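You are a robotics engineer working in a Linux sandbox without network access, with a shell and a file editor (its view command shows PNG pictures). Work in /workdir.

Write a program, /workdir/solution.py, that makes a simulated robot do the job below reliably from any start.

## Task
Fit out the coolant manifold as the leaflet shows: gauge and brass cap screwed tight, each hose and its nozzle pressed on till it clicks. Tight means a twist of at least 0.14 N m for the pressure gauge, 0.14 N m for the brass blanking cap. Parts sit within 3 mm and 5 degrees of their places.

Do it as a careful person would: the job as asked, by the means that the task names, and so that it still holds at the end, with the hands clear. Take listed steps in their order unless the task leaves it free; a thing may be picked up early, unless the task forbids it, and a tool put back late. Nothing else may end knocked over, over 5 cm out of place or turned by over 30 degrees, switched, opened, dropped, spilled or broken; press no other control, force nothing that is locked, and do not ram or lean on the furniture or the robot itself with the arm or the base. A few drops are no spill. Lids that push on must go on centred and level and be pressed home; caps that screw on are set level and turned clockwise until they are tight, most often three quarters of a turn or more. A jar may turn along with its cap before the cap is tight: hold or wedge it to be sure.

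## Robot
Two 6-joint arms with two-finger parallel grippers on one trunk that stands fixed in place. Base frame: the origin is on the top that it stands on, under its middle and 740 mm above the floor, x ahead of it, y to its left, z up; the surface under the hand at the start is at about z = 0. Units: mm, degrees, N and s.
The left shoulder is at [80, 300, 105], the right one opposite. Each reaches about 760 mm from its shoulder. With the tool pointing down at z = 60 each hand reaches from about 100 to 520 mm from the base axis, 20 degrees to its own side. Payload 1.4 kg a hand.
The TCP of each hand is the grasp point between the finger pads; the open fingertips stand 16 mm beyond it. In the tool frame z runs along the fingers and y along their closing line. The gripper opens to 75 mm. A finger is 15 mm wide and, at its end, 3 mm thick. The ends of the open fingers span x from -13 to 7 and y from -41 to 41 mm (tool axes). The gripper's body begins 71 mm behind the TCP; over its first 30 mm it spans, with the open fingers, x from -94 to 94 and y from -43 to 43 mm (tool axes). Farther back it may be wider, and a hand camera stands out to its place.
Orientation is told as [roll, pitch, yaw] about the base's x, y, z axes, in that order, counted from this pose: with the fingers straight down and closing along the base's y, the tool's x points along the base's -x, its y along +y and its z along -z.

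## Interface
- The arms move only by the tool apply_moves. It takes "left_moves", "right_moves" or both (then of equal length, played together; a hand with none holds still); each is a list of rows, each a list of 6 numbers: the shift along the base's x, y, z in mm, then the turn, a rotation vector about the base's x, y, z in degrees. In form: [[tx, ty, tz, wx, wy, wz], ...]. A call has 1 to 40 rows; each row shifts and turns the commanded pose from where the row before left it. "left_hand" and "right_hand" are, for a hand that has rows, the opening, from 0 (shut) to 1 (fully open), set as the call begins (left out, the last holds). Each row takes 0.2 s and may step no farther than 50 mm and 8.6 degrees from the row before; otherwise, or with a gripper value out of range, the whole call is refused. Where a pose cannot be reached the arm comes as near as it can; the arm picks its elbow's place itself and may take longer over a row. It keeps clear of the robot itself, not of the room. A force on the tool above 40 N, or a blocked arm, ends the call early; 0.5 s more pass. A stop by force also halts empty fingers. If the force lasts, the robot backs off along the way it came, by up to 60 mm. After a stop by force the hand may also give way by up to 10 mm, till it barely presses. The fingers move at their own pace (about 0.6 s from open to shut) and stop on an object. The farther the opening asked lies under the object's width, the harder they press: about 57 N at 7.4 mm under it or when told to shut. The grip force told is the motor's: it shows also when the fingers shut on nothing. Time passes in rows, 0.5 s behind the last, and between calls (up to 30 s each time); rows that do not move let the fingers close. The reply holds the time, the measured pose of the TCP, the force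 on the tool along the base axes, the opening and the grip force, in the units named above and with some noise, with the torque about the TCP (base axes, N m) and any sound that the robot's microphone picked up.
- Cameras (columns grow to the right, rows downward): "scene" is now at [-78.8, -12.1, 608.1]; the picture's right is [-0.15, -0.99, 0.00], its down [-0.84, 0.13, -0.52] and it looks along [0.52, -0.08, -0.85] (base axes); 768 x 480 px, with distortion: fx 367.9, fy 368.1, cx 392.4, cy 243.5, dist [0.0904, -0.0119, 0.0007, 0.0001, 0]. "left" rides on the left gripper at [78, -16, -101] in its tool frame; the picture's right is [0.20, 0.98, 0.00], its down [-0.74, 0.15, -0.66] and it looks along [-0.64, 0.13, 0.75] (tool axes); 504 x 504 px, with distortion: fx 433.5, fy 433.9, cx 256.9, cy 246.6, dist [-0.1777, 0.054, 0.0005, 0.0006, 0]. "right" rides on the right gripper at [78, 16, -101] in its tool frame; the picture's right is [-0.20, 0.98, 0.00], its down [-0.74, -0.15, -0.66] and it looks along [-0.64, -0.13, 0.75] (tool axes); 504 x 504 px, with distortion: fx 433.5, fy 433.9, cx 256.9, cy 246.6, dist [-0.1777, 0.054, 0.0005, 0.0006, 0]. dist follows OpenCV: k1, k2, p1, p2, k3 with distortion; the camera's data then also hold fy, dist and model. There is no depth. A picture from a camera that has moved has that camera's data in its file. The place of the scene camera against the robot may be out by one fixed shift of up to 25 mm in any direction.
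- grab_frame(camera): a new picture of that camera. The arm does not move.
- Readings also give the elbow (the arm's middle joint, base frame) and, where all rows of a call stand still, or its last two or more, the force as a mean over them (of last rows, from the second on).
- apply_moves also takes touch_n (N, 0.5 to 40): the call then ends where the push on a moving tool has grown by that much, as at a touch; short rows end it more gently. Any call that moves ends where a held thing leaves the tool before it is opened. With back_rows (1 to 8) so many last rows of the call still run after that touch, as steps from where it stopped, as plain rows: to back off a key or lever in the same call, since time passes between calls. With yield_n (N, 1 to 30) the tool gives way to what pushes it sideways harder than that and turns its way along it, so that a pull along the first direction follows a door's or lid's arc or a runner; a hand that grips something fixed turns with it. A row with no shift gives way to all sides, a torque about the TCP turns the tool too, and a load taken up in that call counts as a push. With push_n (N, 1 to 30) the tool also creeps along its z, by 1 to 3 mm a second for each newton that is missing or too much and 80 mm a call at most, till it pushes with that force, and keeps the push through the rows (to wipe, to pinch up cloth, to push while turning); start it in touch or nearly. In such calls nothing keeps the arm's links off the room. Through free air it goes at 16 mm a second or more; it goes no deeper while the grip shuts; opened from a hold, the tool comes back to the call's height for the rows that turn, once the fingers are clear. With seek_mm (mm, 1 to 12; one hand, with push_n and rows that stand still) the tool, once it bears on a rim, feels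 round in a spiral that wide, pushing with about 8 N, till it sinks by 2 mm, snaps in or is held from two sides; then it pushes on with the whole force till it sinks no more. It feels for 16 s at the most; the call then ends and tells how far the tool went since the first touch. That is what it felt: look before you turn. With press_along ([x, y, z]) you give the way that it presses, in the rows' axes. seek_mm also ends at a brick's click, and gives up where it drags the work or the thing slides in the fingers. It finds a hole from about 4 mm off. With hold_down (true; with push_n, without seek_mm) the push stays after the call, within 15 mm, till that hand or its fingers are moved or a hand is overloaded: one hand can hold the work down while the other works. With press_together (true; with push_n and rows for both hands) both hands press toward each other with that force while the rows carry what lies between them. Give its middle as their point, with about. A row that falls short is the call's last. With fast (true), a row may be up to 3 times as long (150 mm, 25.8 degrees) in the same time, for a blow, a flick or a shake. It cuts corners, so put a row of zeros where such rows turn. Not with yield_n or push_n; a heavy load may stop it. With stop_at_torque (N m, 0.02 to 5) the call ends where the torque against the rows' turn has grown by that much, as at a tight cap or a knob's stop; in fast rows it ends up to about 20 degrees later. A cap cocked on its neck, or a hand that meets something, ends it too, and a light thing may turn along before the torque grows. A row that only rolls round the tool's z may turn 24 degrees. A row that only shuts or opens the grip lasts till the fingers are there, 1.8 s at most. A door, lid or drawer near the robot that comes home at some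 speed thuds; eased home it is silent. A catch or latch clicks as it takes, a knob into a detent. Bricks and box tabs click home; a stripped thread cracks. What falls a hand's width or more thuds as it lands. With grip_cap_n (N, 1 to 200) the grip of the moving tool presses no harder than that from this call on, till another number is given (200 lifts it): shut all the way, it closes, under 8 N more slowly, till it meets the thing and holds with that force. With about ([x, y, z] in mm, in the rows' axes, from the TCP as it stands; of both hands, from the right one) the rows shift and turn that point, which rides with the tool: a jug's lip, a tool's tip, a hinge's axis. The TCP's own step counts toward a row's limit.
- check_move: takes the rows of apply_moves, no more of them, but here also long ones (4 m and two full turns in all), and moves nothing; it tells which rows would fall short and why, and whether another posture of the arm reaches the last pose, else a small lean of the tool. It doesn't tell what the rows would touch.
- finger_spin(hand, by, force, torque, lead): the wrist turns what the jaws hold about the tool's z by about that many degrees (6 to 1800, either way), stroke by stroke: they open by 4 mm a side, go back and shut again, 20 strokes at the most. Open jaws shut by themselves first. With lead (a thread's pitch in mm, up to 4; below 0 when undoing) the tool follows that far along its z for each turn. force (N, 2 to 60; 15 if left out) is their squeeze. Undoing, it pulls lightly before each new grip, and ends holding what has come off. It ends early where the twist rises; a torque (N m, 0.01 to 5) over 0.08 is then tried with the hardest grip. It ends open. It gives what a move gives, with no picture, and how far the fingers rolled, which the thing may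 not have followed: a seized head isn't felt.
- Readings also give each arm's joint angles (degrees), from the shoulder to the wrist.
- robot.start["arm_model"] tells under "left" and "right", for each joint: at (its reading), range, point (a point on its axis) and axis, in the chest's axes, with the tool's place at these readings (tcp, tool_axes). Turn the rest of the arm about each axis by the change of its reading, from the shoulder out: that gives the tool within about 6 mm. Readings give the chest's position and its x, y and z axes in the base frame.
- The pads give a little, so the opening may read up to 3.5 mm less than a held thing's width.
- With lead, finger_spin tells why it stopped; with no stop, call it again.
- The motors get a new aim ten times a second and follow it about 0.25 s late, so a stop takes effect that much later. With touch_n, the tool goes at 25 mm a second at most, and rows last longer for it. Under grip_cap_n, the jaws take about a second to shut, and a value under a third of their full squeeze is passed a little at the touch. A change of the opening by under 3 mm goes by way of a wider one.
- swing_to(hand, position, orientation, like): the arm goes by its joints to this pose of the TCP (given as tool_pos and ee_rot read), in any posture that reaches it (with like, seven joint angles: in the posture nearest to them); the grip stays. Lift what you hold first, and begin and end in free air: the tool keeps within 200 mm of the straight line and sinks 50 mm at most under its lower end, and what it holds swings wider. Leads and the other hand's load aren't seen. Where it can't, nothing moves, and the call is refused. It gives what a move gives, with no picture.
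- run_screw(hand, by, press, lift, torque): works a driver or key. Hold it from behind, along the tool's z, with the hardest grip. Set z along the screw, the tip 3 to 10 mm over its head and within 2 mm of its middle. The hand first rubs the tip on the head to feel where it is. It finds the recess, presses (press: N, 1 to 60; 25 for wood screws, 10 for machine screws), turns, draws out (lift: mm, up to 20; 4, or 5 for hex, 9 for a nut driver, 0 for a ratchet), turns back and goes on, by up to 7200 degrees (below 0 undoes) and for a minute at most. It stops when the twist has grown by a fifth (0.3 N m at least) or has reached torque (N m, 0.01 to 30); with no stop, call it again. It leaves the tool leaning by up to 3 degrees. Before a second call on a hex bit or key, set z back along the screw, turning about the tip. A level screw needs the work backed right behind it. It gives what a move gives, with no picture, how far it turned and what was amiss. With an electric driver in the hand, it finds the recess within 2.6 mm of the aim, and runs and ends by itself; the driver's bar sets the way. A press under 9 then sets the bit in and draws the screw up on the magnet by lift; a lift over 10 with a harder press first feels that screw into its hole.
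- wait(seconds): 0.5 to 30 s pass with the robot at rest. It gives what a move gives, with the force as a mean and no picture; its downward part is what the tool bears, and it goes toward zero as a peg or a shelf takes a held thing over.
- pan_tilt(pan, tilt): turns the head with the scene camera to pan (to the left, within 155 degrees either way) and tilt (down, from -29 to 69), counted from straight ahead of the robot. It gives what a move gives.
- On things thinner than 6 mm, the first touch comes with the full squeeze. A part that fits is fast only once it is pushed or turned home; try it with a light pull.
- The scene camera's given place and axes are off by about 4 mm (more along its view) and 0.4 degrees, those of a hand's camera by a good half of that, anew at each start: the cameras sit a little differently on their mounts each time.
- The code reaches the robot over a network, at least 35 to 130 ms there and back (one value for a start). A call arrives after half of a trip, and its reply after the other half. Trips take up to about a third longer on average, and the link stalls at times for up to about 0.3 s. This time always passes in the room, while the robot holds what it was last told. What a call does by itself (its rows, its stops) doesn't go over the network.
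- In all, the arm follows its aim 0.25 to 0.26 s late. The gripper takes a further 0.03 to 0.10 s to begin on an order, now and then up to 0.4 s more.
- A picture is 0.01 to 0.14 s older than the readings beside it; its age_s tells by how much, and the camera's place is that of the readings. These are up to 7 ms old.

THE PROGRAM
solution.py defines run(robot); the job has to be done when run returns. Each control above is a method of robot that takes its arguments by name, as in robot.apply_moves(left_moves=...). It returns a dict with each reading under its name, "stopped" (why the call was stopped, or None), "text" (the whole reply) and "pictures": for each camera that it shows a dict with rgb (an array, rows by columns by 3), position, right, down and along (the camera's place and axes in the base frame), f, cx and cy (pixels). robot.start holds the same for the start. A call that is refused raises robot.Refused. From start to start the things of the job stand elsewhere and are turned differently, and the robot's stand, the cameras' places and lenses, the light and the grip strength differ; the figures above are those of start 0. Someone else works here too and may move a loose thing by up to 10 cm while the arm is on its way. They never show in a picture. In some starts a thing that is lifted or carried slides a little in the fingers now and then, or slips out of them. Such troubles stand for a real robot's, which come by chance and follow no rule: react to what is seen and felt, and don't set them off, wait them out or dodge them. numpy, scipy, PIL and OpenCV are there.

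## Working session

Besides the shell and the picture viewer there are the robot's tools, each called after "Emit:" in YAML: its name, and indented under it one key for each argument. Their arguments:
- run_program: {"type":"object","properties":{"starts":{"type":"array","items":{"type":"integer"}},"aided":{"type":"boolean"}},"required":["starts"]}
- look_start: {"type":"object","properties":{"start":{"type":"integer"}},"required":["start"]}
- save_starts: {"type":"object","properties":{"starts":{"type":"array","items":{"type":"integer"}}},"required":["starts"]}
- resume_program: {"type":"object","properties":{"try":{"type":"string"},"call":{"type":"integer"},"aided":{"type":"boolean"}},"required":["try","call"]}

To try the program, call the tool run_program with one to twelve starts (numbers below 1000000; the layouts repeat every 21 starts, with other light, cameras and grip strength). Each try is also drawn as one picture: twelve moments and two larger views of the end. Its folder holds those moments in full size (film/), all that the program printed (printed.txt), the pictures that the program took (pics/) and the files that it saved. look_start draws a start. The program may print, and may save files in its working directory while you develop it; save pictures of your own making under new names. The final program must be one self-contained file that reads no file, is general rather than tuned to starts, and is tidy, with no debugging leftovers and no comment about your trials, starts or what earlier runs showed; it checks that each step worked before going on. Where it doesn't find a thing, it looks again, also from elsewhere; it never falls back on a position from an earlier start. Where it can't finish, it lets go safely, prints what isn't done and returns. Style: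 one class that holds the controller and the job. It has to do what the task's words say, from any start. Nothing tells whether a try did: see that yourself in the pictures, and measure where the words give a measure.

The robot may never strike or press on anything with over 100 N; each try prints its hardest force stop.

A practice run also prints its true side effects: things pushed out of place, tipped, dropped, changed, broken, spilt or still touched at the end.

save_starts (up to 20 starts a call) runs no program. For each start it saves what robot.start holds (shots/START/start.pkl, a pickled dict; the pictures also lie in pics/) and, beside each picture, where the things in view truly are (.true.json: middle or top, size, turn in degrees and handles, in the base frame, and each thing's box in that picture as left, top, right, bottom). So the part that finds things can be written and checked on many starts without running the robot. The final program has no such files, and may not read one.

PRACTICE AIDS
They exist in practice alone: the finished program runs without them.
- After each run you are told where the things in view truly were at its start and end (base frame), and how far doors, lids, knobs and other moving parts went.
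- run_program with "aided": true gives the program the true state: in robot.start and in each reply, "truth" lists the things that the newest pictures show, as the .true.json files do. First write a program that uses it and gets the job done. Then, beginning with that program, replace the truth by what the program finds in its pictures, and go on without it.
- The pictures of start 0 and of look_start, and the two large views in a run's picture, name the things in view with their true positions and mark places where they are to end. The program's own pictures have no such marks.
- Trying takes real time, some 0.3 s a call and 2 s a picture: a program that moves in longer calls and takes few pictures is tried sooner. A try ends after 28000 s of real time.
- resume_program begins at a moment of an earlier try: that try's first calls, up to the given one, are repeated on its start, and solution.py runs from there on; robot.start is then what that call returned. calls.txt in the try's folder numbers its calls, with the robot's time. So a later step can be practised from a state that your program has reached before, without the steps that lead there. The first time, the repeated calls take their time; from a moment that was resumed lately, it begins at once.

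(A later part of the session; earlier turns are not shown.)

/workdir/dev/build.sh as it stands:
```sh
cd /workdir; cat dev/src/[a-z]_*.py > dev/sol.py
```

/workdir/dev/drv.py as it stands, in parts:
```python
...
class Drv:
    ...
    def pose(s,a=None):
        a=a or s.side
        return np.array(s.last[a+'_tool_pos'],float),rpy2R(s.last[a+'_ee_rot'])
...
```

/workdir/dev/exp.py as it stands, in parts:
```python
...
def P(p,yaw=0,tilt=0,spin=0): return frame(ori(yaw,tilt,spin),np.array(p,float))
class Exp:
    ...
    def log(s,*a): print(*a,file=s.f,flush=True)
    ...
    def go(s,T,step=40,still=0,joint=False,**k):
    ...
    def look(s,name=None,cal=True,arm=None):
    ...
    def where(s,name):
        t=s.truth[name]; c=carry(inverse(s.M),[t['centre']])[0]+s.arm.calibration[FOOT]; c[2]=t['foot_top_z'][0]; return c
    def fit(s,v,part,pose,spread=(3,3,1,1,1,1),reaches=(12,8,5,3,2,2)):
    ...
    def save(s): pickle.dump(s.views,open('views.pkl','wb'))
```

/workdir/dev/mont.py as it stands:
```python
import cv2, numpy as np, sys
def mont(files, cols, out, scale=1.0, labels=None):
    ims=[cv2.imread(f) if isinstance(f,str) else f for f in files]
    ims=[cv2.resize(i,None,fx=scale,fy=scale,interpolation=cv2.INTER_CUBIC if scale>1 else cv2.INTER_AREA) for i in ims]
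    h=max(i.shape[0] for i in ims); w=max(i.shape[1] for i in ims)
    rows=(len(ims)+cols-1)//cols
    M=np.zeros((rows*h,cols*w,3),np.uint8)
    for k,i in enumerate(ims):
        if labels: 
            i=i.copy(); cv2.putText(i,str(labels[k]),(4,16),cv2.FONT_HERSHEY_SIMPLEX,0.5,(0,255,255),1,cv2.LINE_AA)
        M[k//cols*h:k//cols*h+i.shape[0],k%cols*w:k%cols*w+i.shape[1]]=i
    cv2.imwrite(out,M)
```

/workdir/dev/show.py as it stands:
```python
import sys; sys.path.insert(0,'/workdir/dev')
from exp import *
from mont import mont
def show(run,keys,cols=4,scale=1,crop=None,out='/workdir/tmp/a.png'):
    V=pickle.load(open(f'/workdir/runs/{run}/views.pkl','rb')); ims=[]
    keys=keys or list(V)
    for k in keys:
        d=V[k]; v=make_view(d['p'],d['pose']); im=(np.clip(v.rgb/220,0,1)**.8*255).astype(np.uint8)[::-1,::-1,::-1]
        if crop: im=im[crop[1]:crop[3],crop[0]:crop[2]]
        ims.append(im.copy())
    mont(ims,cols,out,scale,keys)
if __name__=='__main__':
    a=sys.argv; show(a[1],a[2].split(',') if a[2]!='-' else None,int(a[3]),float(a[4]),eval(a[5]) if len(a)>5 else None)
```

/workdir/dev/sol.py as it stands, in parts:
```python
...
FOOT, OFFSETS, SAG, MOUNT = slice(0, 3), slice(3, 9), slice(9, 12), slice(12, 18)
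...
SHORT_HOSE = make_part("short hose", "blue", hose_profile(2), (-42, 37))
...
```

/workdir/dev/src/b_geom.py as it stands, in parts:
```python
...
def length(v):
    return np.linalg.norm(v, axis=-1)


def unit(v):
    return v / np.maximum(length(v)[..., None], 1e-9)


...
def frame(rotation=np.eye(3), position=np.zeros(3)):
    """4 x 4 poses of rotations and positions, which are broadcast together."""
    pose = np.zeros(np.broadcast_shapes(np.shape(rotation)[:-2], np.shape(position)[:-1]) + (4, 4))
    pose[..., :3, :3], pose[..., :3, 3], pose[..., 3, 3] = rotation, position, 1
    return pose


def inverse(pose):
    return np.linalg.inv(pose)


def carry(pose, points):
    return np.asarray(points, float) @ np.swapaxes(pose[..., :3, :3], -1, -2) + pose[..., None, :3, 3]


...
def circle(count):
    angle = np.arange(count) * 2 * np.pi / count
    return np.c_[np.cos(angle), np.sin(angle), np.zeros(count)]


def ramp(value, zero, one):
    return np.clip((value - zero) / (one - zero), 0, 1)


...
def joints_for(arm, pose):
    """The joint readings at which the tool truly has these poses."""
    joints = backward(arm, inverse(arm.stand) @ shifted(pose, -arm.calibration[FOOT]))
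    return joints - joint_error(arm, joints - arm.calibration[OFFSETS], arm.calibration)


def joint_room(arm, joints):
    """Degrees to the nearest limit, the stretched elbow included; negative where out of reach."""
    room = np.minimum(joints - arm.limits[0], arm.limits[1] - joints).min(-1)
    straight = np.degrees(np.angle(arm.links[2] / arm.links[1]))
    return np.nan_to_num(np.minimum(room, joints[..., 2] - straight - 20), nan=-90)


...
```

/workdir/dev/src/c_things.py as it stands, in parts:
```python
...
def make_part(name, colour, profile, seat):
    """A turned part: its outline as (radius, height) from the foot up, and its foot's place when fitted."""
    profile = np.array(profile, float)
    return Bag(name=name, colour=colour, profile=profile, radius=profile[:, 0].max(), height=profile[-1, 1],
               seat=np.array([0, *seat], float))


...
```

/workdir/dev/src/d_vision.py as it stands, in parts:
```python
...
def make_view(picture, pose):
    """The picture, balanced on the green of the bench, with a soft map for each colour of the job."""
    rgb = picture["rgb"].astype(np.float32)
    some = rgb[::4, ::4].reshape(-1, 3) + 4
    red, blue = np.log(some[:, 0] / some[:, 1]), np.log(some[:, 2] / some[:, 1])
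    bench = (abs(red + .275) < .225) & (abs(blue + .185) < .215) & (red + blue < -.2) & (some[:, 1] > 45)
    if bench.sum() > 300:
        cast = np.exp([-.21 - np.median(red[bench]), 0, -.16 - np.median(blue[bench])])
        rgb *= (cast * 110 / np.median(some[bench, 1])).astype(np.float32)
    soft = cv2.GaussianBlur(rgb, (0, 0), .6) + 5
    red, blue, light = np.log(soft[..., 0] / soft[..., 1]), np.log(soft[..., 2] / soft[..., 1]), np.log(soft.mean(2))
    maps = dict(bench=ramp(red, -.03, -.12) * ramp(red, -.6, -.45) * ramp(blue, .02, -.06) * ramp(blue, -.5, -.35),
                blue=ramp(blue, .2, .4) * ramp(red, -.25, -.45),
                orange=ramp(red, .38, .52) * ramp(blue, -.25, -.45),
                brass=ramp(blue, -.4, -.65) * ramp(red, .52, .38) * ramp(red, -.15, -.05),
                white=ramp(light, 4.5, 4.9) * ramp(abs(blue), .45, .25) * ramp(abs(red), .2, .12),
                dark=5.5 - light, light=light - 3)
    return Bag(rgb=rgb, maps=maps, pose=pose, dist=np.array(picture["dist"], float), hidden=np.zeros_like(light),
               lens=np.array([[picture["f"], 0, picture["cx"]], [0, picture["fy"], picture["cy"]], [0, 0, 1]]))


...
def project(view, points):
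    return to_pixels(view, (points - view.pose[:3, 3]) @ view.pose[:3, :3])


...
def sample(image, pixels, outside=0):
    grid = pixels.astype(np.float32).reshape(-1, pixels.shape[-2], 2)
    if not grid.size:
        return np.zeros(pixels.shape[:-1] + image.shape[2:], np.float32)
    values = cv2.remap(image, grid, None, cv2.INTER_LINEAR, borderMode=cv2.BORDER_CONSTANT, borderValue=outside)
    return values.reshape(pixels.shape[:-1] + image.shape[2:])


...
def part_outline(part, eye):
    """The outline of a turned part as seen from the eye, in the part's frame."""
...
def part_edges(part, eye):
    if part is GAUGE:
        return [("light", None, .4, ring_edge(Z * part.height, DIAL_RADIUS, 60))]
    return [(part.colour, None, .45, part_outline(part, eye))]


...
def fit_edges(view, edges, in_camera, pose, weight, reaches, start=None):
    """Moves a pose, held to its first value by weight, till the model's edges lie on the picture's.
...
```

```bash
cd /workdir; cut -c1-260 runs/008_start0/log.txt | grep -v look; python3 dev/show.py 008_start0 - 5 1.2 '(130,130,380,400)'
```

```text
1 apply_moves 30.8 p [39.8 59.1 30.3] r [  2.2 -25.    9.5] F [1.0, 0.8, 0.2] M [0.0, 0.04, -0.01] o 36.1 0.0  
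3 apply_moves 32.0 p [40.  59.1 30.3] r [  2.2 -25.1   9.5] F [0.1, 0.2, 0.1] M [-0.02, -0.01, 0.01] o 30.0 0.0  
5 apply_moves 33.1 p [39.7 58.5 30.2] r [  2.2 -24.9   9.5] F [-0.7, 0.1, -0.8] M [0.02, -0.01, 0.04] o 26.3 0.1  
7 apply_moves 34.3 p [40.2 58.6 30.1] r [  2.2 -25.1   9.5] F [0.4, 0.0, 0.0] M [0.0, -0.01, 0.03] o 22.0 0.0  
9 apply_moves 35.4 p [39.8 58.5 30.1] r [  2.2 -25.    9.5] F [-0.8, 0.5, 0.3] M [0.01, -0.02, 0.01] o 18.0 0.0  
11 apply_moves 36.5 p [40.2 59.  30.1] r [  2.1 -25.1   9.6] F [-1.4, -0.6, 0.1] M [0.02, 0.0, 0.03] o 13.9 0.0  
13 apply_moves 37.7 p [40.4 58.3 30.3] r [  2.1 -25.1   9.6] F [-0.6, 0.1, -1.0] M [-0.01, -0.03, -0.01] o 10.0 0.0  
15 apply_moves 38.8 p [40.4 58.3 30.3] r [  2.1 -25.1   9.5] F [-0.4, -0.6, -0.3] M [0.0, 0.0, 0.0] o 0.0 43.8  
17 apply_moves 39.9 p [40.2 57.1 67.6] r [  2.  -24.9   9.5] F [0.1, -0.2, -1.1] M [0.01, -0.02, -0.02] o 0.0 44.1  
```

View /workdir/tmp/a.png

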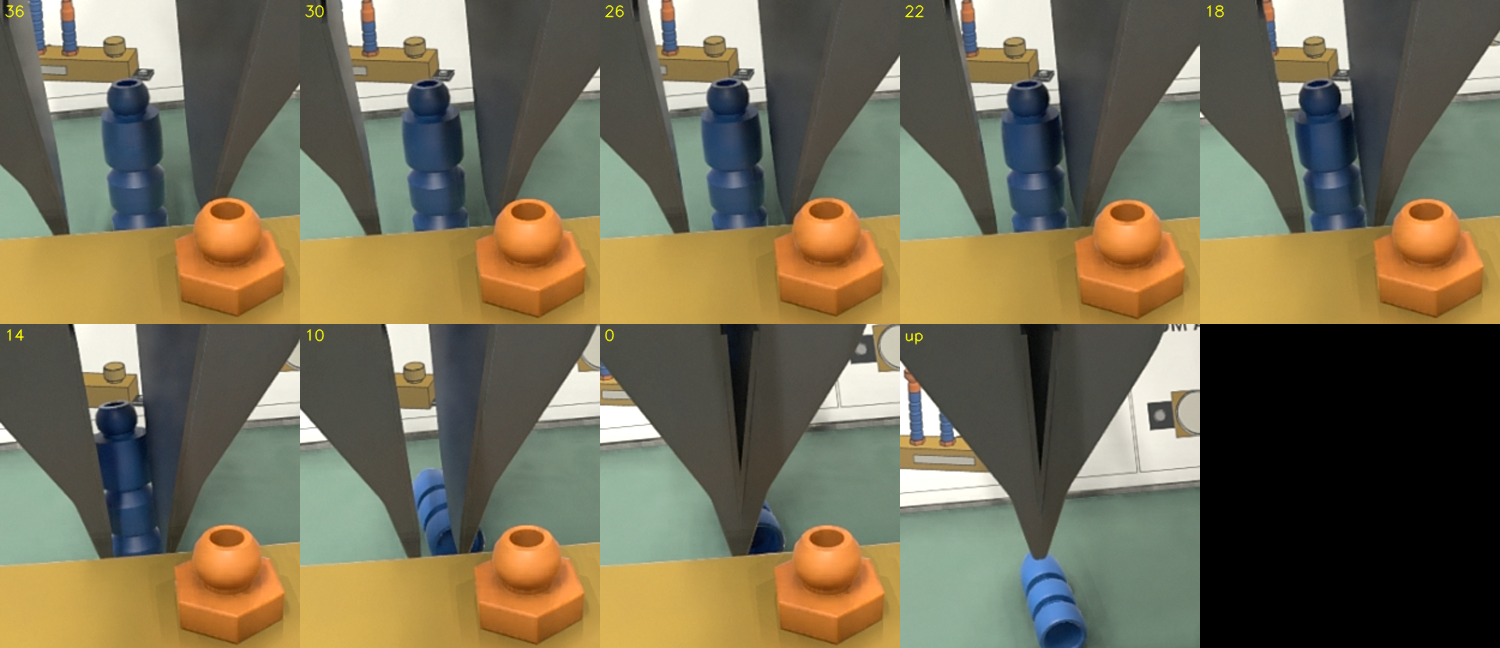

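```bash
cd /workdir; cat > dev/ov.py <<'E'
import sys; sys.path.insert(0,'/workdir/dev')
from exp import *
from mont import mont
def tile(v,part,pose,S=5,half=None,draw=True):
    c=project(v,carry(pose,[Z*part.height/2]))[0]; d=length(v.pose[:3,3]-pose[:3,3])
    hw,hh=half or (int(433/d*(part.radius+10)),int(433/d*(part.height/2+part.radius+4)))
    A=np.array([[-S,0,S*(c[0]+hw)],[0,-S,S*(c[1]+hh)]])
    im=cv2.warpAffine((np.clip(v.rgb/220,0,1)**.7*255).astype(np.uint8)[...,::-1].copy(),A,(int(2*hw*S),int(2*hh*S)),flags=cv2.INTER_CUBIC)
    if draw:
        for g in part_edges(part,carry(inverse(pose),[v.pose[:3,3]])[0]):
            for p in project(v,carry(pose,g[3][:,:3]))@A[:,:2].T+A[:,2]: cv2.circle(im,(int(p[0]*8),int(p[1]*8)),10,(0,0,255),-1,cv2.LINE_AA,3)
    return im
if __name__=='__main__':
    V=pickle.load(open('/workdir/runs/007_start0/views.pkl','rb')); ims=[]
    for k in 'abc':
        v=make_view(V[k]['p'],V[k]['pose'])
        f=fit_edges(v,lambda e:part_edges(SHORT_HOSE,e),lambda T:inverse(v.pose)@T,frame(position=[43,59,0]),np.diag(np.array([3,3,.1,.1,.1,1])**-2),(12,8,5,3,2,2))
        print(f.pose[:3,3],f.good,f.share,V[k]['tool'][:3,3]); ims.append(tile(v,SHORT_HOSE,f.pose))
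        print(v.maps['blue'].max(), v.rgb[tuple(project(v,[[43,59,20]])[0].astype(int)[::-1])])
    mont(ims,3,'/workdir/tmp/a.png')
E
python3 dev/ov.py
```

```text
[49.3 58.5  0. ] 23 0.20353982300884957 [36.7 56.9 99.1]
1.0 [28.6 50.8 78.8]
[46.4 57.6  0. ] 22 0.18803418803418803 [39.2 59.9 59.1]
1.0 [69.3 75.6 91.5]
[43.  57.1  0. ] 26 0.21138211382113822 [39.6 59.6 30.1]
1.0 [23.6 39.  59.9]
```

View /workdir/tmp/a.png

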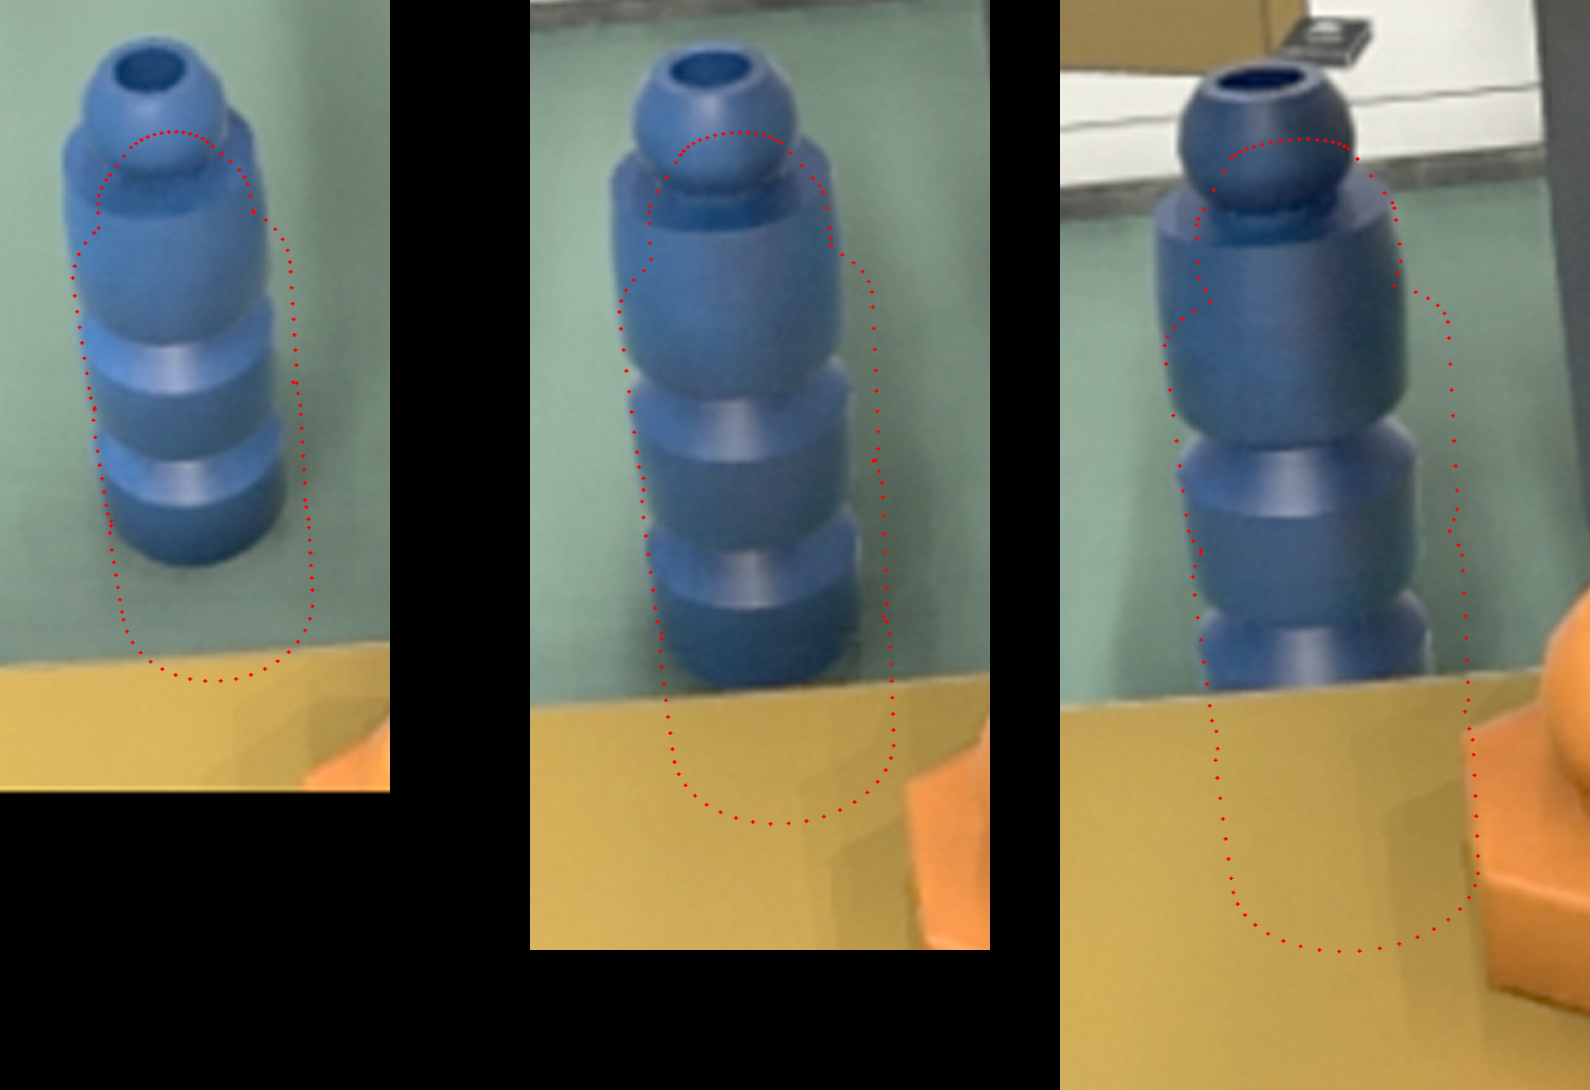

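```bash
cd /workdir; cat > dev/t6.py <<'E'
import sys; sys.path.insert(0,'/workdir/dev')
from ov import *
V=pickle.load(open('/workdir/runs/007_start0/views.pkl','rb')); ims=[]
arms,M,side,mem=pickle.load(open('/workdir/runs/007_start0/s2.pkl','rb'))
print(M, arms['right'].calibration, np.sqrt(arms['right'].doubt.diagonal()), arms['right'].root)
for k in 'abc':
    v=make_view(V[k]['p'],V[k]['pose'])
    f=fit_edges(v,lambda e:part_edges(SHORT_HOSE,e),lambda T:inverse(v.pose)@T,frame(position=[62,60,0]),np.diag(np.array([5,5,.1,.1,.1,1])**-2),(12,8,5,3,2,2))
    print(f.pose[:3,3],f.good,f.share,V[k]['tool'][:3,3]); ims.append(tile(v,SHORT_HOSE,f.pose,4))
mont(ims,3,'/workdir/tmp/a.png')
print(V['a']['truth']['short coolant hose'])
E
python3 dev/t6.py
```

```text
[[   1.    -0.     0.   346.3]
 [   0.     1.     0.  -208.3]
 [  -0.     0.     1.     0. ]
 [   0.     0.     0.     1. ]] [-12.3  12.4   0.4   0.4  -0.3   0.3  -4.9  -1.1  -0.9   0.2   0.2   0.5   0.1  -1.2  -3.9   0.2  -0.1   0. ] [0.8 0.8 1.1 0.2 0.2 0.3 0.2 0.2 0.3 0.3 0.4 0.5 0.5 0.7 0.8 0.2 0.1 0.2] [[   1.     0.     0.    60.1]
 [   0.     1.     0.  -300.1]
 [   0.     0.     1.    64.2]
 [   0.     0.     0.     1. ]]
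[61.6 60.  -0. ] 79 0.6929824561403509 [36.7 56.9 99.1]
[60.  58.8 -0. ] 43 0.3644067796610169 [39.2 59.9 59.1]
[58.5 58.5 -0. ] 32 0.25396825396825395 [39.6 59.6 30.1]
{'name': 'short coolant hose', 'centre': [399.0, -161.0, 25.0], 'size': [17.0, 17.0, 51.0], 'yaw': 22.0, 'tilt': 0, 'foot_top_z': [0.0, 51.0]}
```

View /workdir/tmp/a.png

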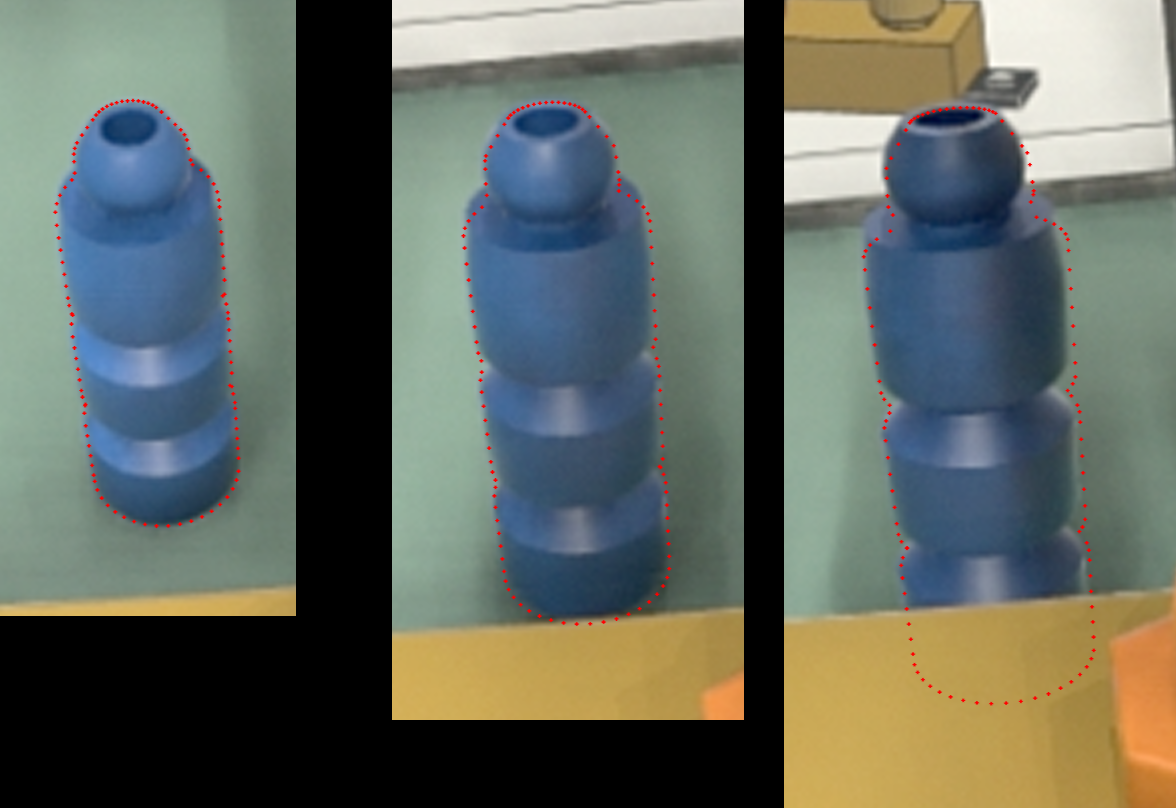

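```bash
cd /workdir; python3 - <<'E'
s=open('dev/exp.py').read()
s=s.replace("c=carry(inverse(s.M),[t['centre']])[0]+s.arm.calibration[FOOT]","c=np.array(t['centre'])-[337,-221,0]")
open('dev/exp.py','w').write(s)
E
cat > solution.py <<'E'
import sys; sys.path.insert(0,'/workdir/dev')
from exp import *
def run(robot):
    e=Exp(robot,'/workdir/runs/005_start0/s1.pkl')
    e.go(P([-20,0,150],10,15),joint=True,still=3); e.look()
    L=[('s1',[45,55,70],10,40),('s2',[50,70,70],50,35),('sh1',[-45,15,75],10,25),('sh2',[-35,10,75],55,35),('up',[-20,50,160],30,30),
       ('m1',[10,190,130],45,40),('m2',[35,200,135],70,45),('l1',[50,205,140],35,50),('up2',[-20,50,170],30,30),('up3',[-20,-50,150],0,20),
       ('n1',[65,-130,65],-10,40),('n2',[75,-150,65],30,35),('c1',[65,-250,55],-30,40),('c2',[75,-262,45],0,30),('up4',[-20,-100,150],0,20),
       ('g1',[-130,-20,90],45,10),('w1',[-125,-75,80],45,10),('g2',[-125,20,80],-30,25),('w2',[-120,-50,80],-60,30)]
    for k,p,y,t in L:
        T=P(p,y,t)
        if joint_room(e.arm,joints_for(e.arm,T))<3: e.log('skip',k); continue
        e.go(T,joint=True,still=4,quiet=True); e.look(k); e.save()
E
```

```text
(no output)
```

Emit:
resume_program:
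  try: "005_start0"
  call: 10
  aided: true

```text
start 0: the program ran to its end; ended at 86 s after 40 calls; force stops 0; side effects: none; picture: runs/009_start0/film.png
truly, at the start (base frame, mm): pressure gauge middle [188.0, -225.0, 17.0], turned 12.0 degrees; brass blanking cap middle [420.0, -483.0, 8.0], turned -177.0 degrees; long coolant hose middle [432.0, 16.0, 63.0], turned -67.0 degrees; medium coolant hose middle [383.0, -5.0, 49.0], turned -67.0 degrees; short coolant hose middle [399.0, -161.0, 25.0], turned 22.0 degrees; needle nozzle middle [420.0, -353.0, 20.0], turned 165.0 degrees; shower nozzle middle [306.0, -199.0, 16.0], turned 20.0 degrees; wide nozzle middle [198.0, -289.0, 14.0], turned 86.0 degrees; yellow collet middle [419.0, 182.0, 23.0], turned -90.0 degrees; blue collet middle [363.0, 182.0, 23.0], turned -90.0 degrees; blue collet middle [307.0, 182.0, 23.0], turned -90.0 degrees; knurled collet nut middle [255.0, 289.0, 11.0], turned -90.0 degrees; nozzle peg board middle [340.0, -425.0, 9.0], turned -90.0 degrees; ball stylus middle [419.0, 128.0, 47.0], turned -90.0 degrees; spot drill middle [363.0, 128.0, 43.0], turned -90.0 degrees; collet block middle [335.0, 155.0, 9.0], turned -90.0 degrees
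truly, at the end (base frame, mm): pressure gauge middle [139.0, -304.0, 17.0], turned 11.0 degrees; brass blanking cap middle [420.0, -483.0, 8.0], turned -177.0 degrees; long coolant hose middle [432.0, 16.0, 63.0], turned -67.0 degrees; medium coolant hose middle [383.0, -5.0, 49.0], turned -67.0 degrees; short coolant hose middle [399.0, -161.0, 25.0], turned 22.0 degrees; needle nozzle middle [420.0, -353.0, 20.0], turned 165.0 degrees; shower nozzle middle [306.0, -199.0, 16.0], turned 20.0 degrees; wide nozzle middle [198.0, -289.0, 14.0], turned 86.0 degrees; yellow collet middle [419.0, 182.0, 23.0], turned -90.0 degrees; blue collet middle [363.0, 182.0, 23.0], turned -90.0 degrees; blue collet middle [307.0, 182.0, 23.0], turned -90.0 degrees; knurled collet nut middle [255.0, 289.0, 11.0], turned -90.0 degrees; ball stylus middle [419.0, 128.0, 47.0], turned -90.0 degrees; spot drill middle [363.0, 128.0, 43.0], turned -90.0 degrees; knurled collet nut middle [255.0, 363.0, 11.0], turned -90.0 degrees; collet block middle [335.0, 155.0, 9.0], turned -90.0 degrees
```

```bash
cd /workdir; cut -c1-160 runs/009_start0/log.txt | grep -v miss; python3 dev/show.py 009_start0 s1,s2,sh1,sh2,m1,m2,l1,n1,n2,c1,c2,g1,w1,g2,w2 5 .7
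```

```text
1 apply_moves 20.2 p [-19.4   0.6 148.7] r [  1.9 -14.7  10. ] F [0.5, 0.3, -0.3] M [0.01, 0.01, 0.01] o 75.0 0.1  
2   look 6 216 0.88 [-0.5  0.1  0.2  0.   0.1 -0.1]
4   look 8 66 0.73 [-2.  -1.3 -0.3 -0.2  0.  -0. ]
6   look 7 43 0.83 [-0.9  0.9  0.1 -0.   0.1  0.1]
8   look 6 192 0.78 [-0.   0.1 -0.2  0.   0.  -0. ]
10   look 7 146 0.65 [-0.7  1.   0.  -0.   0.1  0.2]
12   look 6 46 0.98 [-0.2 -0.1 -0.1 -0.   0.1  0. ]
14   look 6 0 0.0 [0. 0. 0. 0. 0. 0.]
16   look 7 0 0.0 [0. 0. 0. 0. 0. 0.]
18   look 7 0 0.0 [0. 0. 0. 0. 0. 0.]
20   look 6 26 1.0 [-0.2  0.2 -0.   0.1  0.1  0.1]
22   look 6 121 0.89 [-0.1  0.5  0.1  0.2 -0.   0.2]
24   look 6 2 0.67 [ 0.2  0.   0.1  0.  -0.   0. ]
26   look 7 6 1.0 [ 0.1  0.   0.   0.  -0.  -0. ]
28   look 7 0 0.0 [0. 0. 0. 0. 0. 0.]
30   look 8 0 0.0 [0. 0. 0. 0. 0. 0.]
32   look 6 86 0.88 [-0.   0.1  0.1  0.2 -0.  -0.1]
34   look 6 147 0.59 [-0.1 -0.3 -0.1 -0.1 -0.  -0.1]
36   look 6 182 0.66 [-0.   0.1 -0.2 -0.  -0.   0.1]
38   look 7 145 0.6 [ 0.1 -0.3 -0.2 -0.2 -0.  -0. ]
40   look 7 54 0.68 [-0.1  0.2 -0.3 -0.   0.   0.1]
```

View /workdir/tmp/a.png

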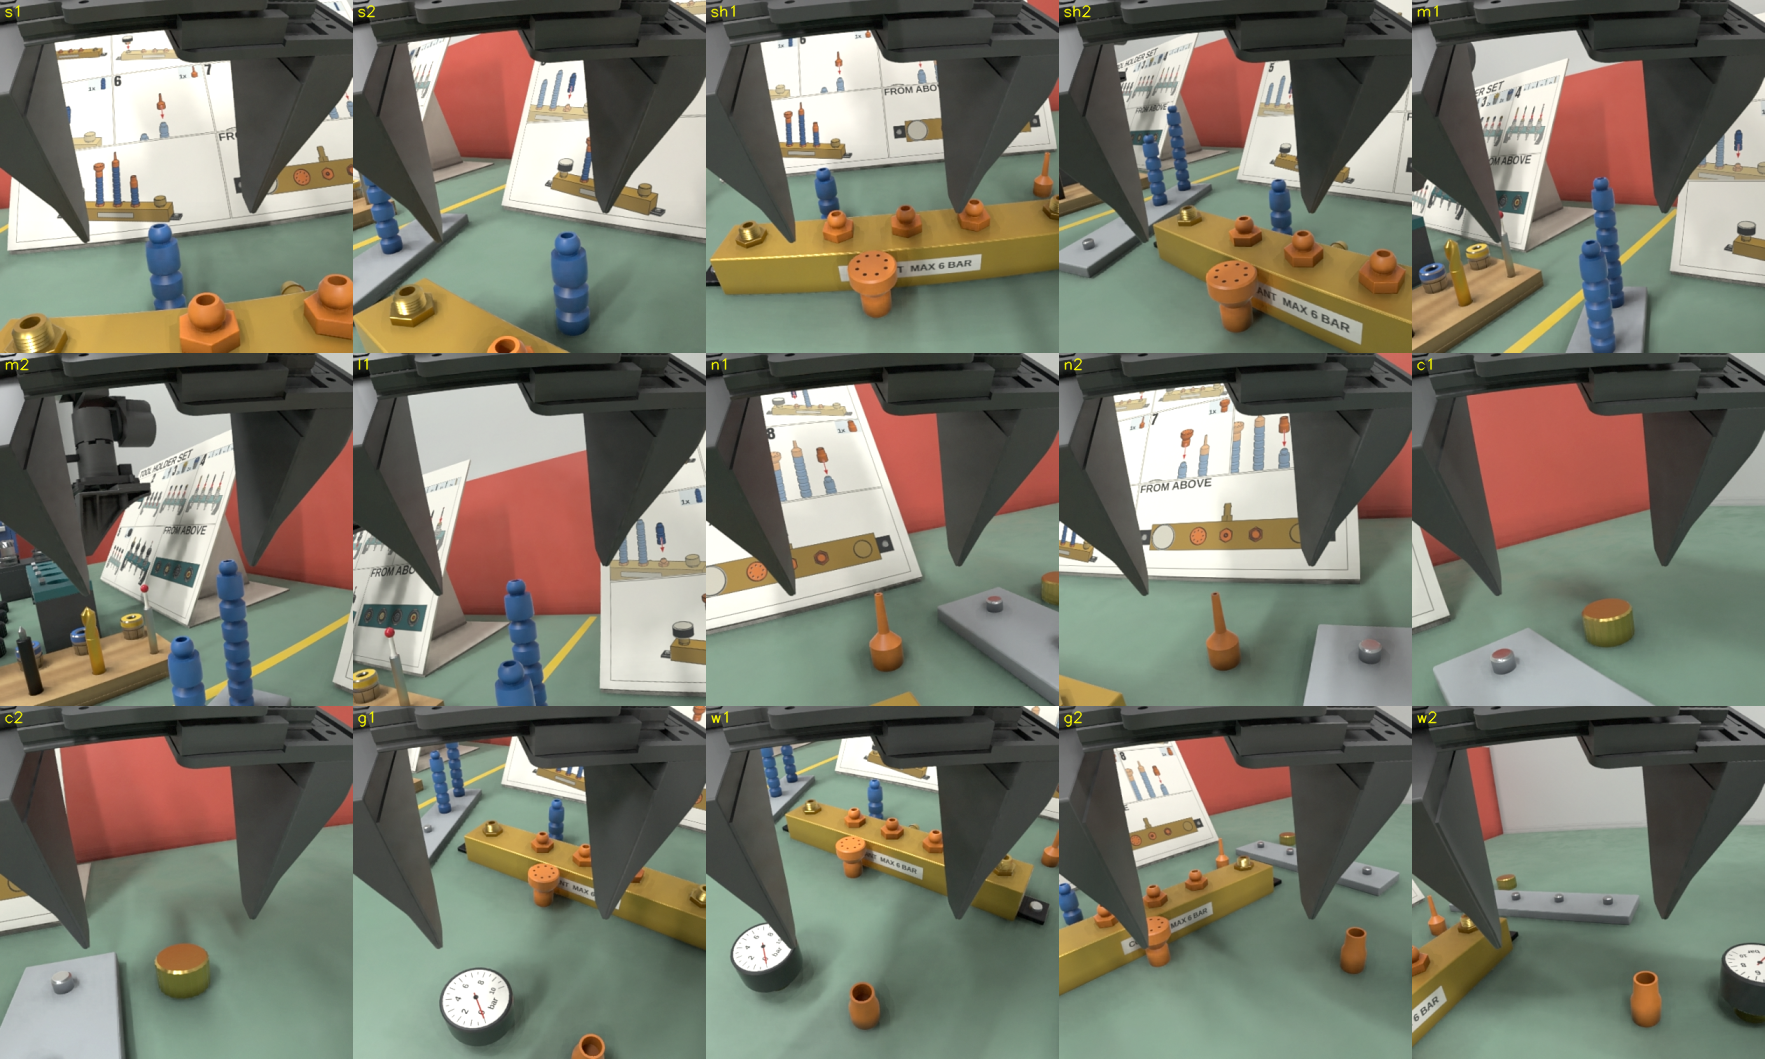

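```bash
cd /workdir; cat > dev/t7.py <<'E'
import sys; sys.path.insert(0,'/workdir/dev')
from ov import *
V=pickle.load(open('/workdir/runs/009_start0/views.pkl','rb')); ims=[]
S=9
for k,part,p in (('s2',SHORT_HOSE,(62,60,0)),('sh2',SHOWER,(-31,22,0)),('n2',NEEDLE,(83,-132,0)),('w2',WIDE,(-139,-68,0)),('c1',CAP,(83,-262,0))):
    v=make_view(V[k]['p'],V[k]['pose'])
    f=fit_edges(v,lambda e:part_edges(part,e),lambda T:inverse(v.pose)@T,frame(position=p),np.diag(np.array([8,8,.1,.1,.1,1])**-2),(24,24,16,12,8,5,3,2,2))
    c=f.pose[:3,3]; print(k,c,f.good,f.share,c-p, v.pose[:3,3]-c)
    side=unit(np.cross(c-v.pose[:3,3],Z))
    u,z=np.meshgrid(np.arange(-16,16,1/S),np.arange(60,-10,-1/S)); pts=c+u[...,None]*side+z[...,None]*Z
    im=sample(cv2.resize(v.rgb,None,fx=4,fy=4,interpolation=cv2.INTER_CUBIC),project(v,pts)*4+1.5); im=(np.clip(im/220,0,1)**.7*255).astype(np.uint8)[...,::-1].copy()
    for a in range(-15,16,5):
        for b in range(-5,60,5): cv2.circle(im,((a+16)*S,(60-b)*S),1,(0,0,255) if a and b%10 else (255,255,255),-1)
    for b in range(0,60,10): cv2.putText(im,str(b),(0,(60-b)*S+4),0,.4,(0,0,255))
    ims.append(im)
mont(ims,5,'/workdir/tmp/a.png')
E
python3 dev/t7.py
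```

```text
s2 [61.8 58.7 -0. ] 62 0.5254237288135594 [-0.2 -1.3 -0. ] [-103.9  -71.6  110.1]
sh2 [-33.3  21.6  -0. ] 37 0.44047619047619047 [-2.3 -0.4 -0. ] [ -88.3 -101.5  115.5]
n2 [  81.2 -134.7   -0. ] 63 0.6702127659574468 [-1.8 -2.7 -0. ] [-122.3  -61.   104. ]
w2 [-141.1  -70.5   -0. ] 59 0.7375 [-2.1 -2.5 -0. ] [-23.6 133.  130. ]
c1 [  81.  -267.8    0. ] 34 0.5666666666666667 [-2.  -5.8  0. ] [-115.4   94.9   82.7]
```

View /workdir/tmp/a.png

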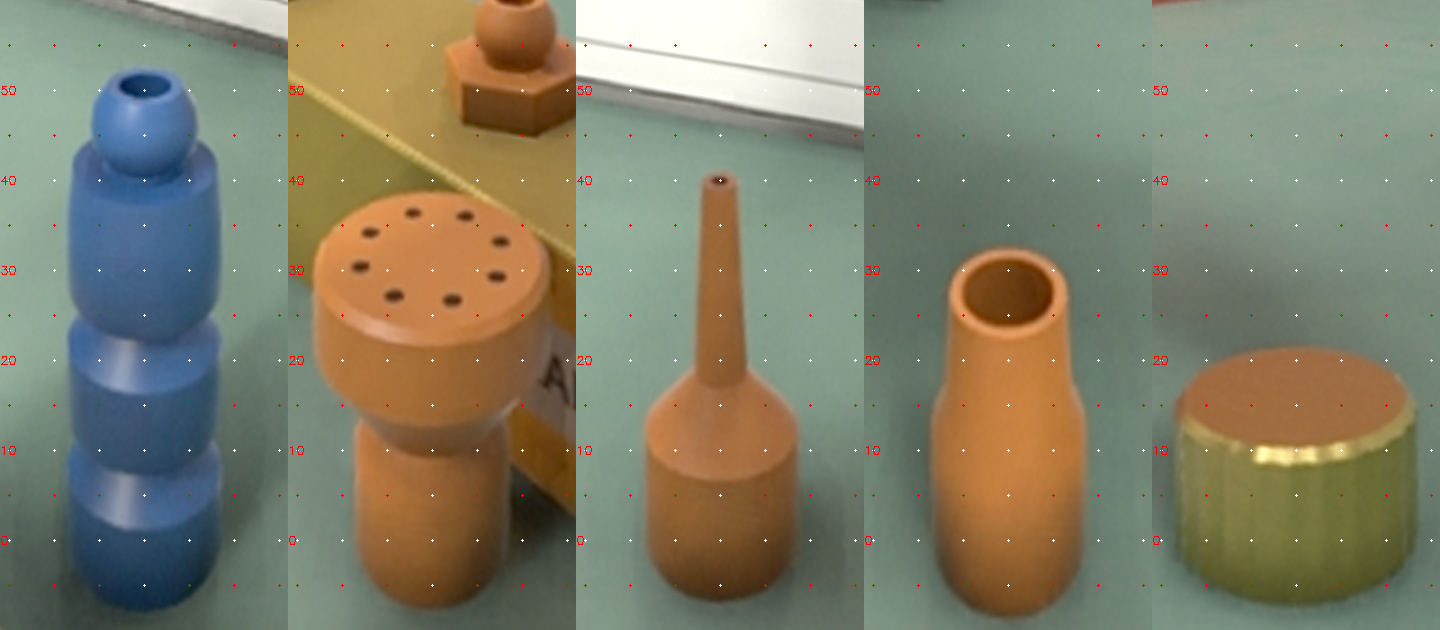

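```bash
cd /workdir; cat > dev/t8.py <<'E'
import sys; sys.path.insert(0,'/workdir/dev')
from ov import *
from scipy.optimize import least_squares
np.set_printoptions(precision=2)
V=pickle.load(open('/workdir/runs/009_start0/views.pkl','rb'))
V.update(pickle.load(open('/workdir/runs/007_start0/views.pkl','rb')))
def hose(n):
    def f(p):
        r0,r1,z1,r2,z2,r3,r4,z4,r5,z5,rn,zn,rb,zb,top=p
        pts=[]
        for i in range(n): pts+=[(r0,14*i),(r1,14*i+z1),(r2,14*i+z2)]
        b=14*n; pts+=[(r3,b),(r4,b+z4),(r5,b+z5),(rn,b+zn)]
        for z in np.linspace(zn+.8,top,6): pts.append((np.sqrt(max(rb**2-(z-zb)**2,1)),b+z))
        return np.array(pts)
    return f
def pts(fixed):
    return lambda p: np.array([(p[0],0)]+[(p[1+2*i],p[2+2*i]) for i in range((len(p)-2)//2)]+[(p[-1],fixed)])
H0=[8,8.5,8,5.5,13,8,8.5,7,8,13,4,14.5,5.8,18.5,22.7]
J=[('hose',[(hose(2),'blue',(62,59,0),k) for k in ('a','b','s1','s2')]+[(hose(4),'blue',(46,216,10),k) for k in ('m1',)]+[(hose(6),'blue',(95,237,10),k) for k in ('m2',)],H0),
   ('shower',[(pts(32),'orange',(-32,21,0),k) for k in ('sh1','sh2','g1','w1')],[8.2,8.5,10,6,16,13,24,13,31,12]),
   ('needle',[(pts(40),'orange',(81,-134,0),k) for k in ('n1','n2')],[8.2,8.5,12,3,19,1.9]),
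   ('wide',[(pts(28),'orange',(-141,-70,0),k) for k in ('w1','g2','w2')],[8.2,8.5,11,7,17,6.5]),
   ('cap',[(pts(16),'brass',(81,-267,0),k) for k in ('c1','c2')],[12.6,13,.8,13,15,12.2])]
def sd(P,q):
    P=np.vstack([[-1,0],P,[-1,P[-1,1]]]); a=P[:-1]; d=P[1:]-a
    t=np.clip(((q[...,None,:]-a)*d).sum(-1)/(d*d).sum(-1),0,1); dist=length(q[...,None,:]-a-t[...,None]*d).min(-1)
    ins=q[...,0]<np.interp(q[...,1],P[1:-1,1],P[1:-1,0],-1,-1)
    return np.where(ins,-dist,dist)
ims=[]
for name,obs,p0 in J:
    p0=np.array(p0,float); p=p0.copy(); views=[make_view(V[o[3]]['p'],V[o[3]]['pose']) for o in obs]; pos=np.array([o[2] for o in obs],float)
    for it in range(3):
        R=[]
        for i,(o,v) in enumerate(zip(obs,views)):
            part=make_part('',o[1],o[0](p),(0,0))
            f=fit_edges(v,lambda e:[(o[1],None,.3,part_outline(part,e))],lambda T:inverse(v.pose)@T,frame(position=pos[i]),np.diag(np.array([8,8,.3,.1,.1,1])**-2),(24,16,12,8,5,3,3) if it==0 else (3,3))
            pos[i]=f.pose[:3,3]; m=f.matches
            flat=cv2.undistortPoints(m[:,3:5].reshape(-1,1,2).copy(),v.lens,v.dist)[:,0]; rays=unit(np.c_[flat,np.ones(len(flat))]@v.pose[:3,:3].T)
            t0=length(carry(f.pose,m[:,:3])-v.pose[:3,3]); R.append(v.pose[:3,3]+rays[:,None]*(t0[:,None]+np.linspace(-9,9,61))[...,None])
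            if it==2 and i<2: ims.append(cv2.resize(t:=tile(v,part,f.pose,4),None,fx=420/t.shape[0],fy=420/t.shape[0]))
        def res(x):
            p=x[:len(p0)]; ps=x[len(p0):].reshape(-1,3); out=[(p-p0)*.1,(ps[:,2]-[o[2][2] for o in obs])*.3]
            for o,r,c in zip(obs,R,ps):
                q=r-c; out.append(sd(o[0](p),np.stack([length(q[...,:2]),q[...,2]],-1)).min(1))
            return np.concatenate(out)
        s=least_squares(res,np.r_[p,pos.ravel()],loss='soft_l1',f_scale=.1,max_nfev=12); p=s.x[:len(p0)]; pos=s.x[len(p0):].reshape(-1,3)
    print(name,p,'mad',np.median(abs(s.fun)),[len(r) for r in R]); print(pos.round(1).tolist())
cv2.imwrite('/workdir/tmp/a.png',np.hstack(ims[::2]+ims[3::6]))
E
python3 dev/t8.py
```

```text
hose [ 7.9   8.41  8.77  0.96 15.99  7.73  8.35  4.68  8.11 13.76 33.9   9.41  5.8  18.96 22.7 ] mad 0.12350974482544999 [112, 104, 106, 119, 157, 203]
[[61.3, 60.2, -0.8], [61.3, 59.1, -1.3], [59.6, 59.0, -0.1], [62.1, 59.0, -1.1], [44.9, 217.9, 9.9], [95.6, 237.4, 10.7]]
shower [  7.58   8.84  10.95 -11.73   7.2   12.63  22.9   12.71  51.16  13.37] mad 0.05565340578531608 [67, 81, 73, 82]
[[-34.1, 21.2, 0.1], [-33.9, 21.4, -0.2], [-33.9, 21.2, -0.0], [-33.7, 21.4, -0.1]]
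needle [ 7.98  8.51 12.99  2.91 18.93  1.98] mad 0.0656046986681923 [97, 96]
[[80.6, -135.2, 0.4], [81.6, -134.5, -0.9]]
wide [ 7.2   8.58 14.26  7.23 14.6   6.23] mad 0.13583261398544214 [58, 76, 76]
[[-142.1, -70.1, -0.1], [-141.3, -69.0, -0.6], [-141.5, -68.9, 0.3]]
cap [13.81 13.07 -0.22 13.38 13.46 11.87] mad 0.11271474801360641 [24, 22]
[[81.8, -268.6, 0.1], [83.0, -266.2, 0.5]]
```

View /workdir/tmp/a.png

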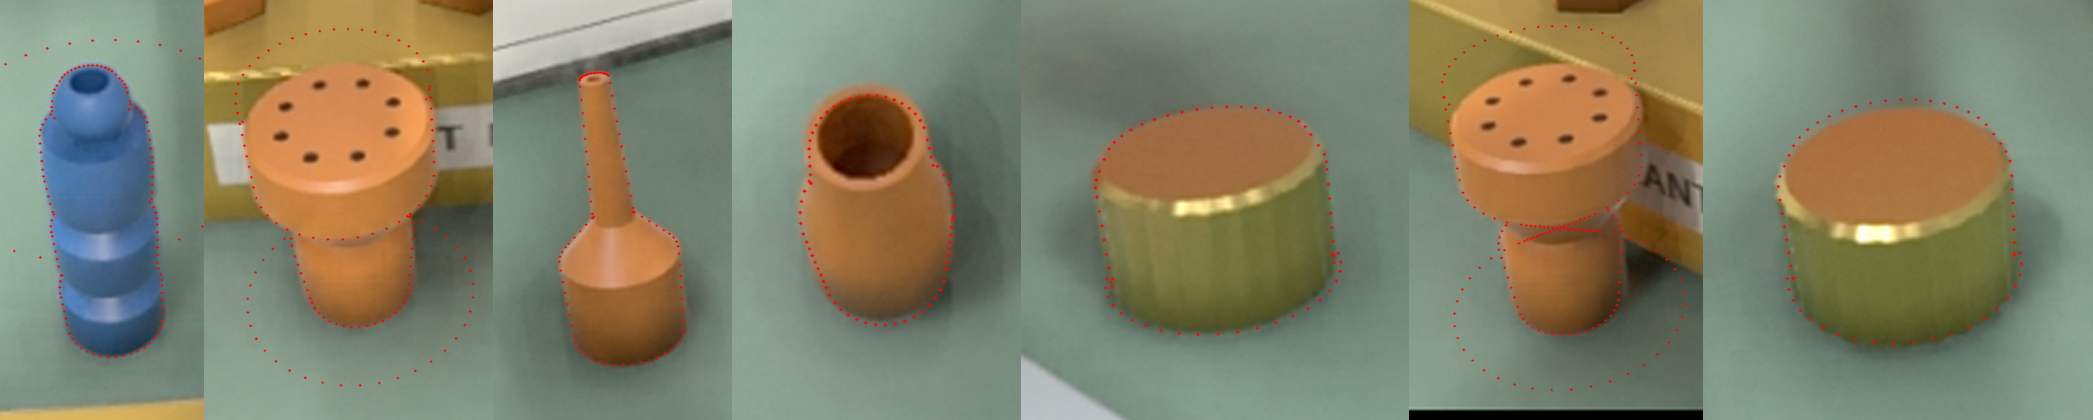

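```bash
cd /workdir; python3 - <<'E'
s=open('dev/src/d_vision.py').read()
s=s.replace("orange=ramp(red, .38, .52) * ramp(blue, -.25, -.45),","orange=ramp(red, .28, .44) * ramp(blue, -.2, -.4), warm=ramp(red - blue, .2, .5),")
s=s.replace("blue=ramp(blue, .2, .4) * ramp(red, -.25, -.45),","blue=ramp(blue, .12, .32) * ramp(red, -.15, -.35),")
open('dev/src/d_vision.py','w').write(s)
s=open('dev/t8.py').read()
s=s.replace("out=[(p-p0)*.1,","out=[np.repeat((p-p0)*.03,30),").replace("'brass',(81","'warm',(81").replace("print(pos.round(1).tolist())","").replace("cv2.imwrite('/workdir/tmp/a.png',np.hstack(ims[::2]+ims[3::6]))","cv2.imwrite('/workdir/tmp/a.png',np.hstack(ims[3:4]+ims[1:2]+ims[4:9:2]))")
s=s.replace("[8.2,8.5,10,6,16,13,24,13,31,12]","[8,8.5,11,6,16,13,23,13,31,12]").replace("[8.2,8.5,12,3,19,1.9]","[8,8.5,13,3,19,2]").replace("[8.2,8.5,11,7,17,6.5]","[8,8.5,13,7,17,6.5]").replace("[12.6,13,.8,13,15,12.2]","[13,13,.8,13,15,12.2]")
open('dev/t8.py','w').write(s)
E
sh dev/build.sh; python3 dev/t8.py
```

```text
hose [ 8.11  8.41  8.47  4.37 13.64  8.08  8.38  6.03  8.14 14.43  5.13 11.13  5.82 18.57 22.26] mad 0.040641154849482775 [119, 130, 113, 129, 155, 214]
shower [ 8.03  8.62 11.07  5.97 15.82 12.94 22.82 12.94 31.14 12.51] mad 0.015348184737899579 [78, 75, 71, 75]
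needle [ 8.11  8.5  12.87  2.92 18.86  1.96] mad 0.004689756537873846 [97, 97]
wide [ 7.96  8.57 13.29  6.91 18.    6.38] mad 0.03003862218054749 [71, 76, 76]
cap [13.35 13.48  1.   13.27 14.67 12.04] mad 0.010388617772179653 [58, 58]
```

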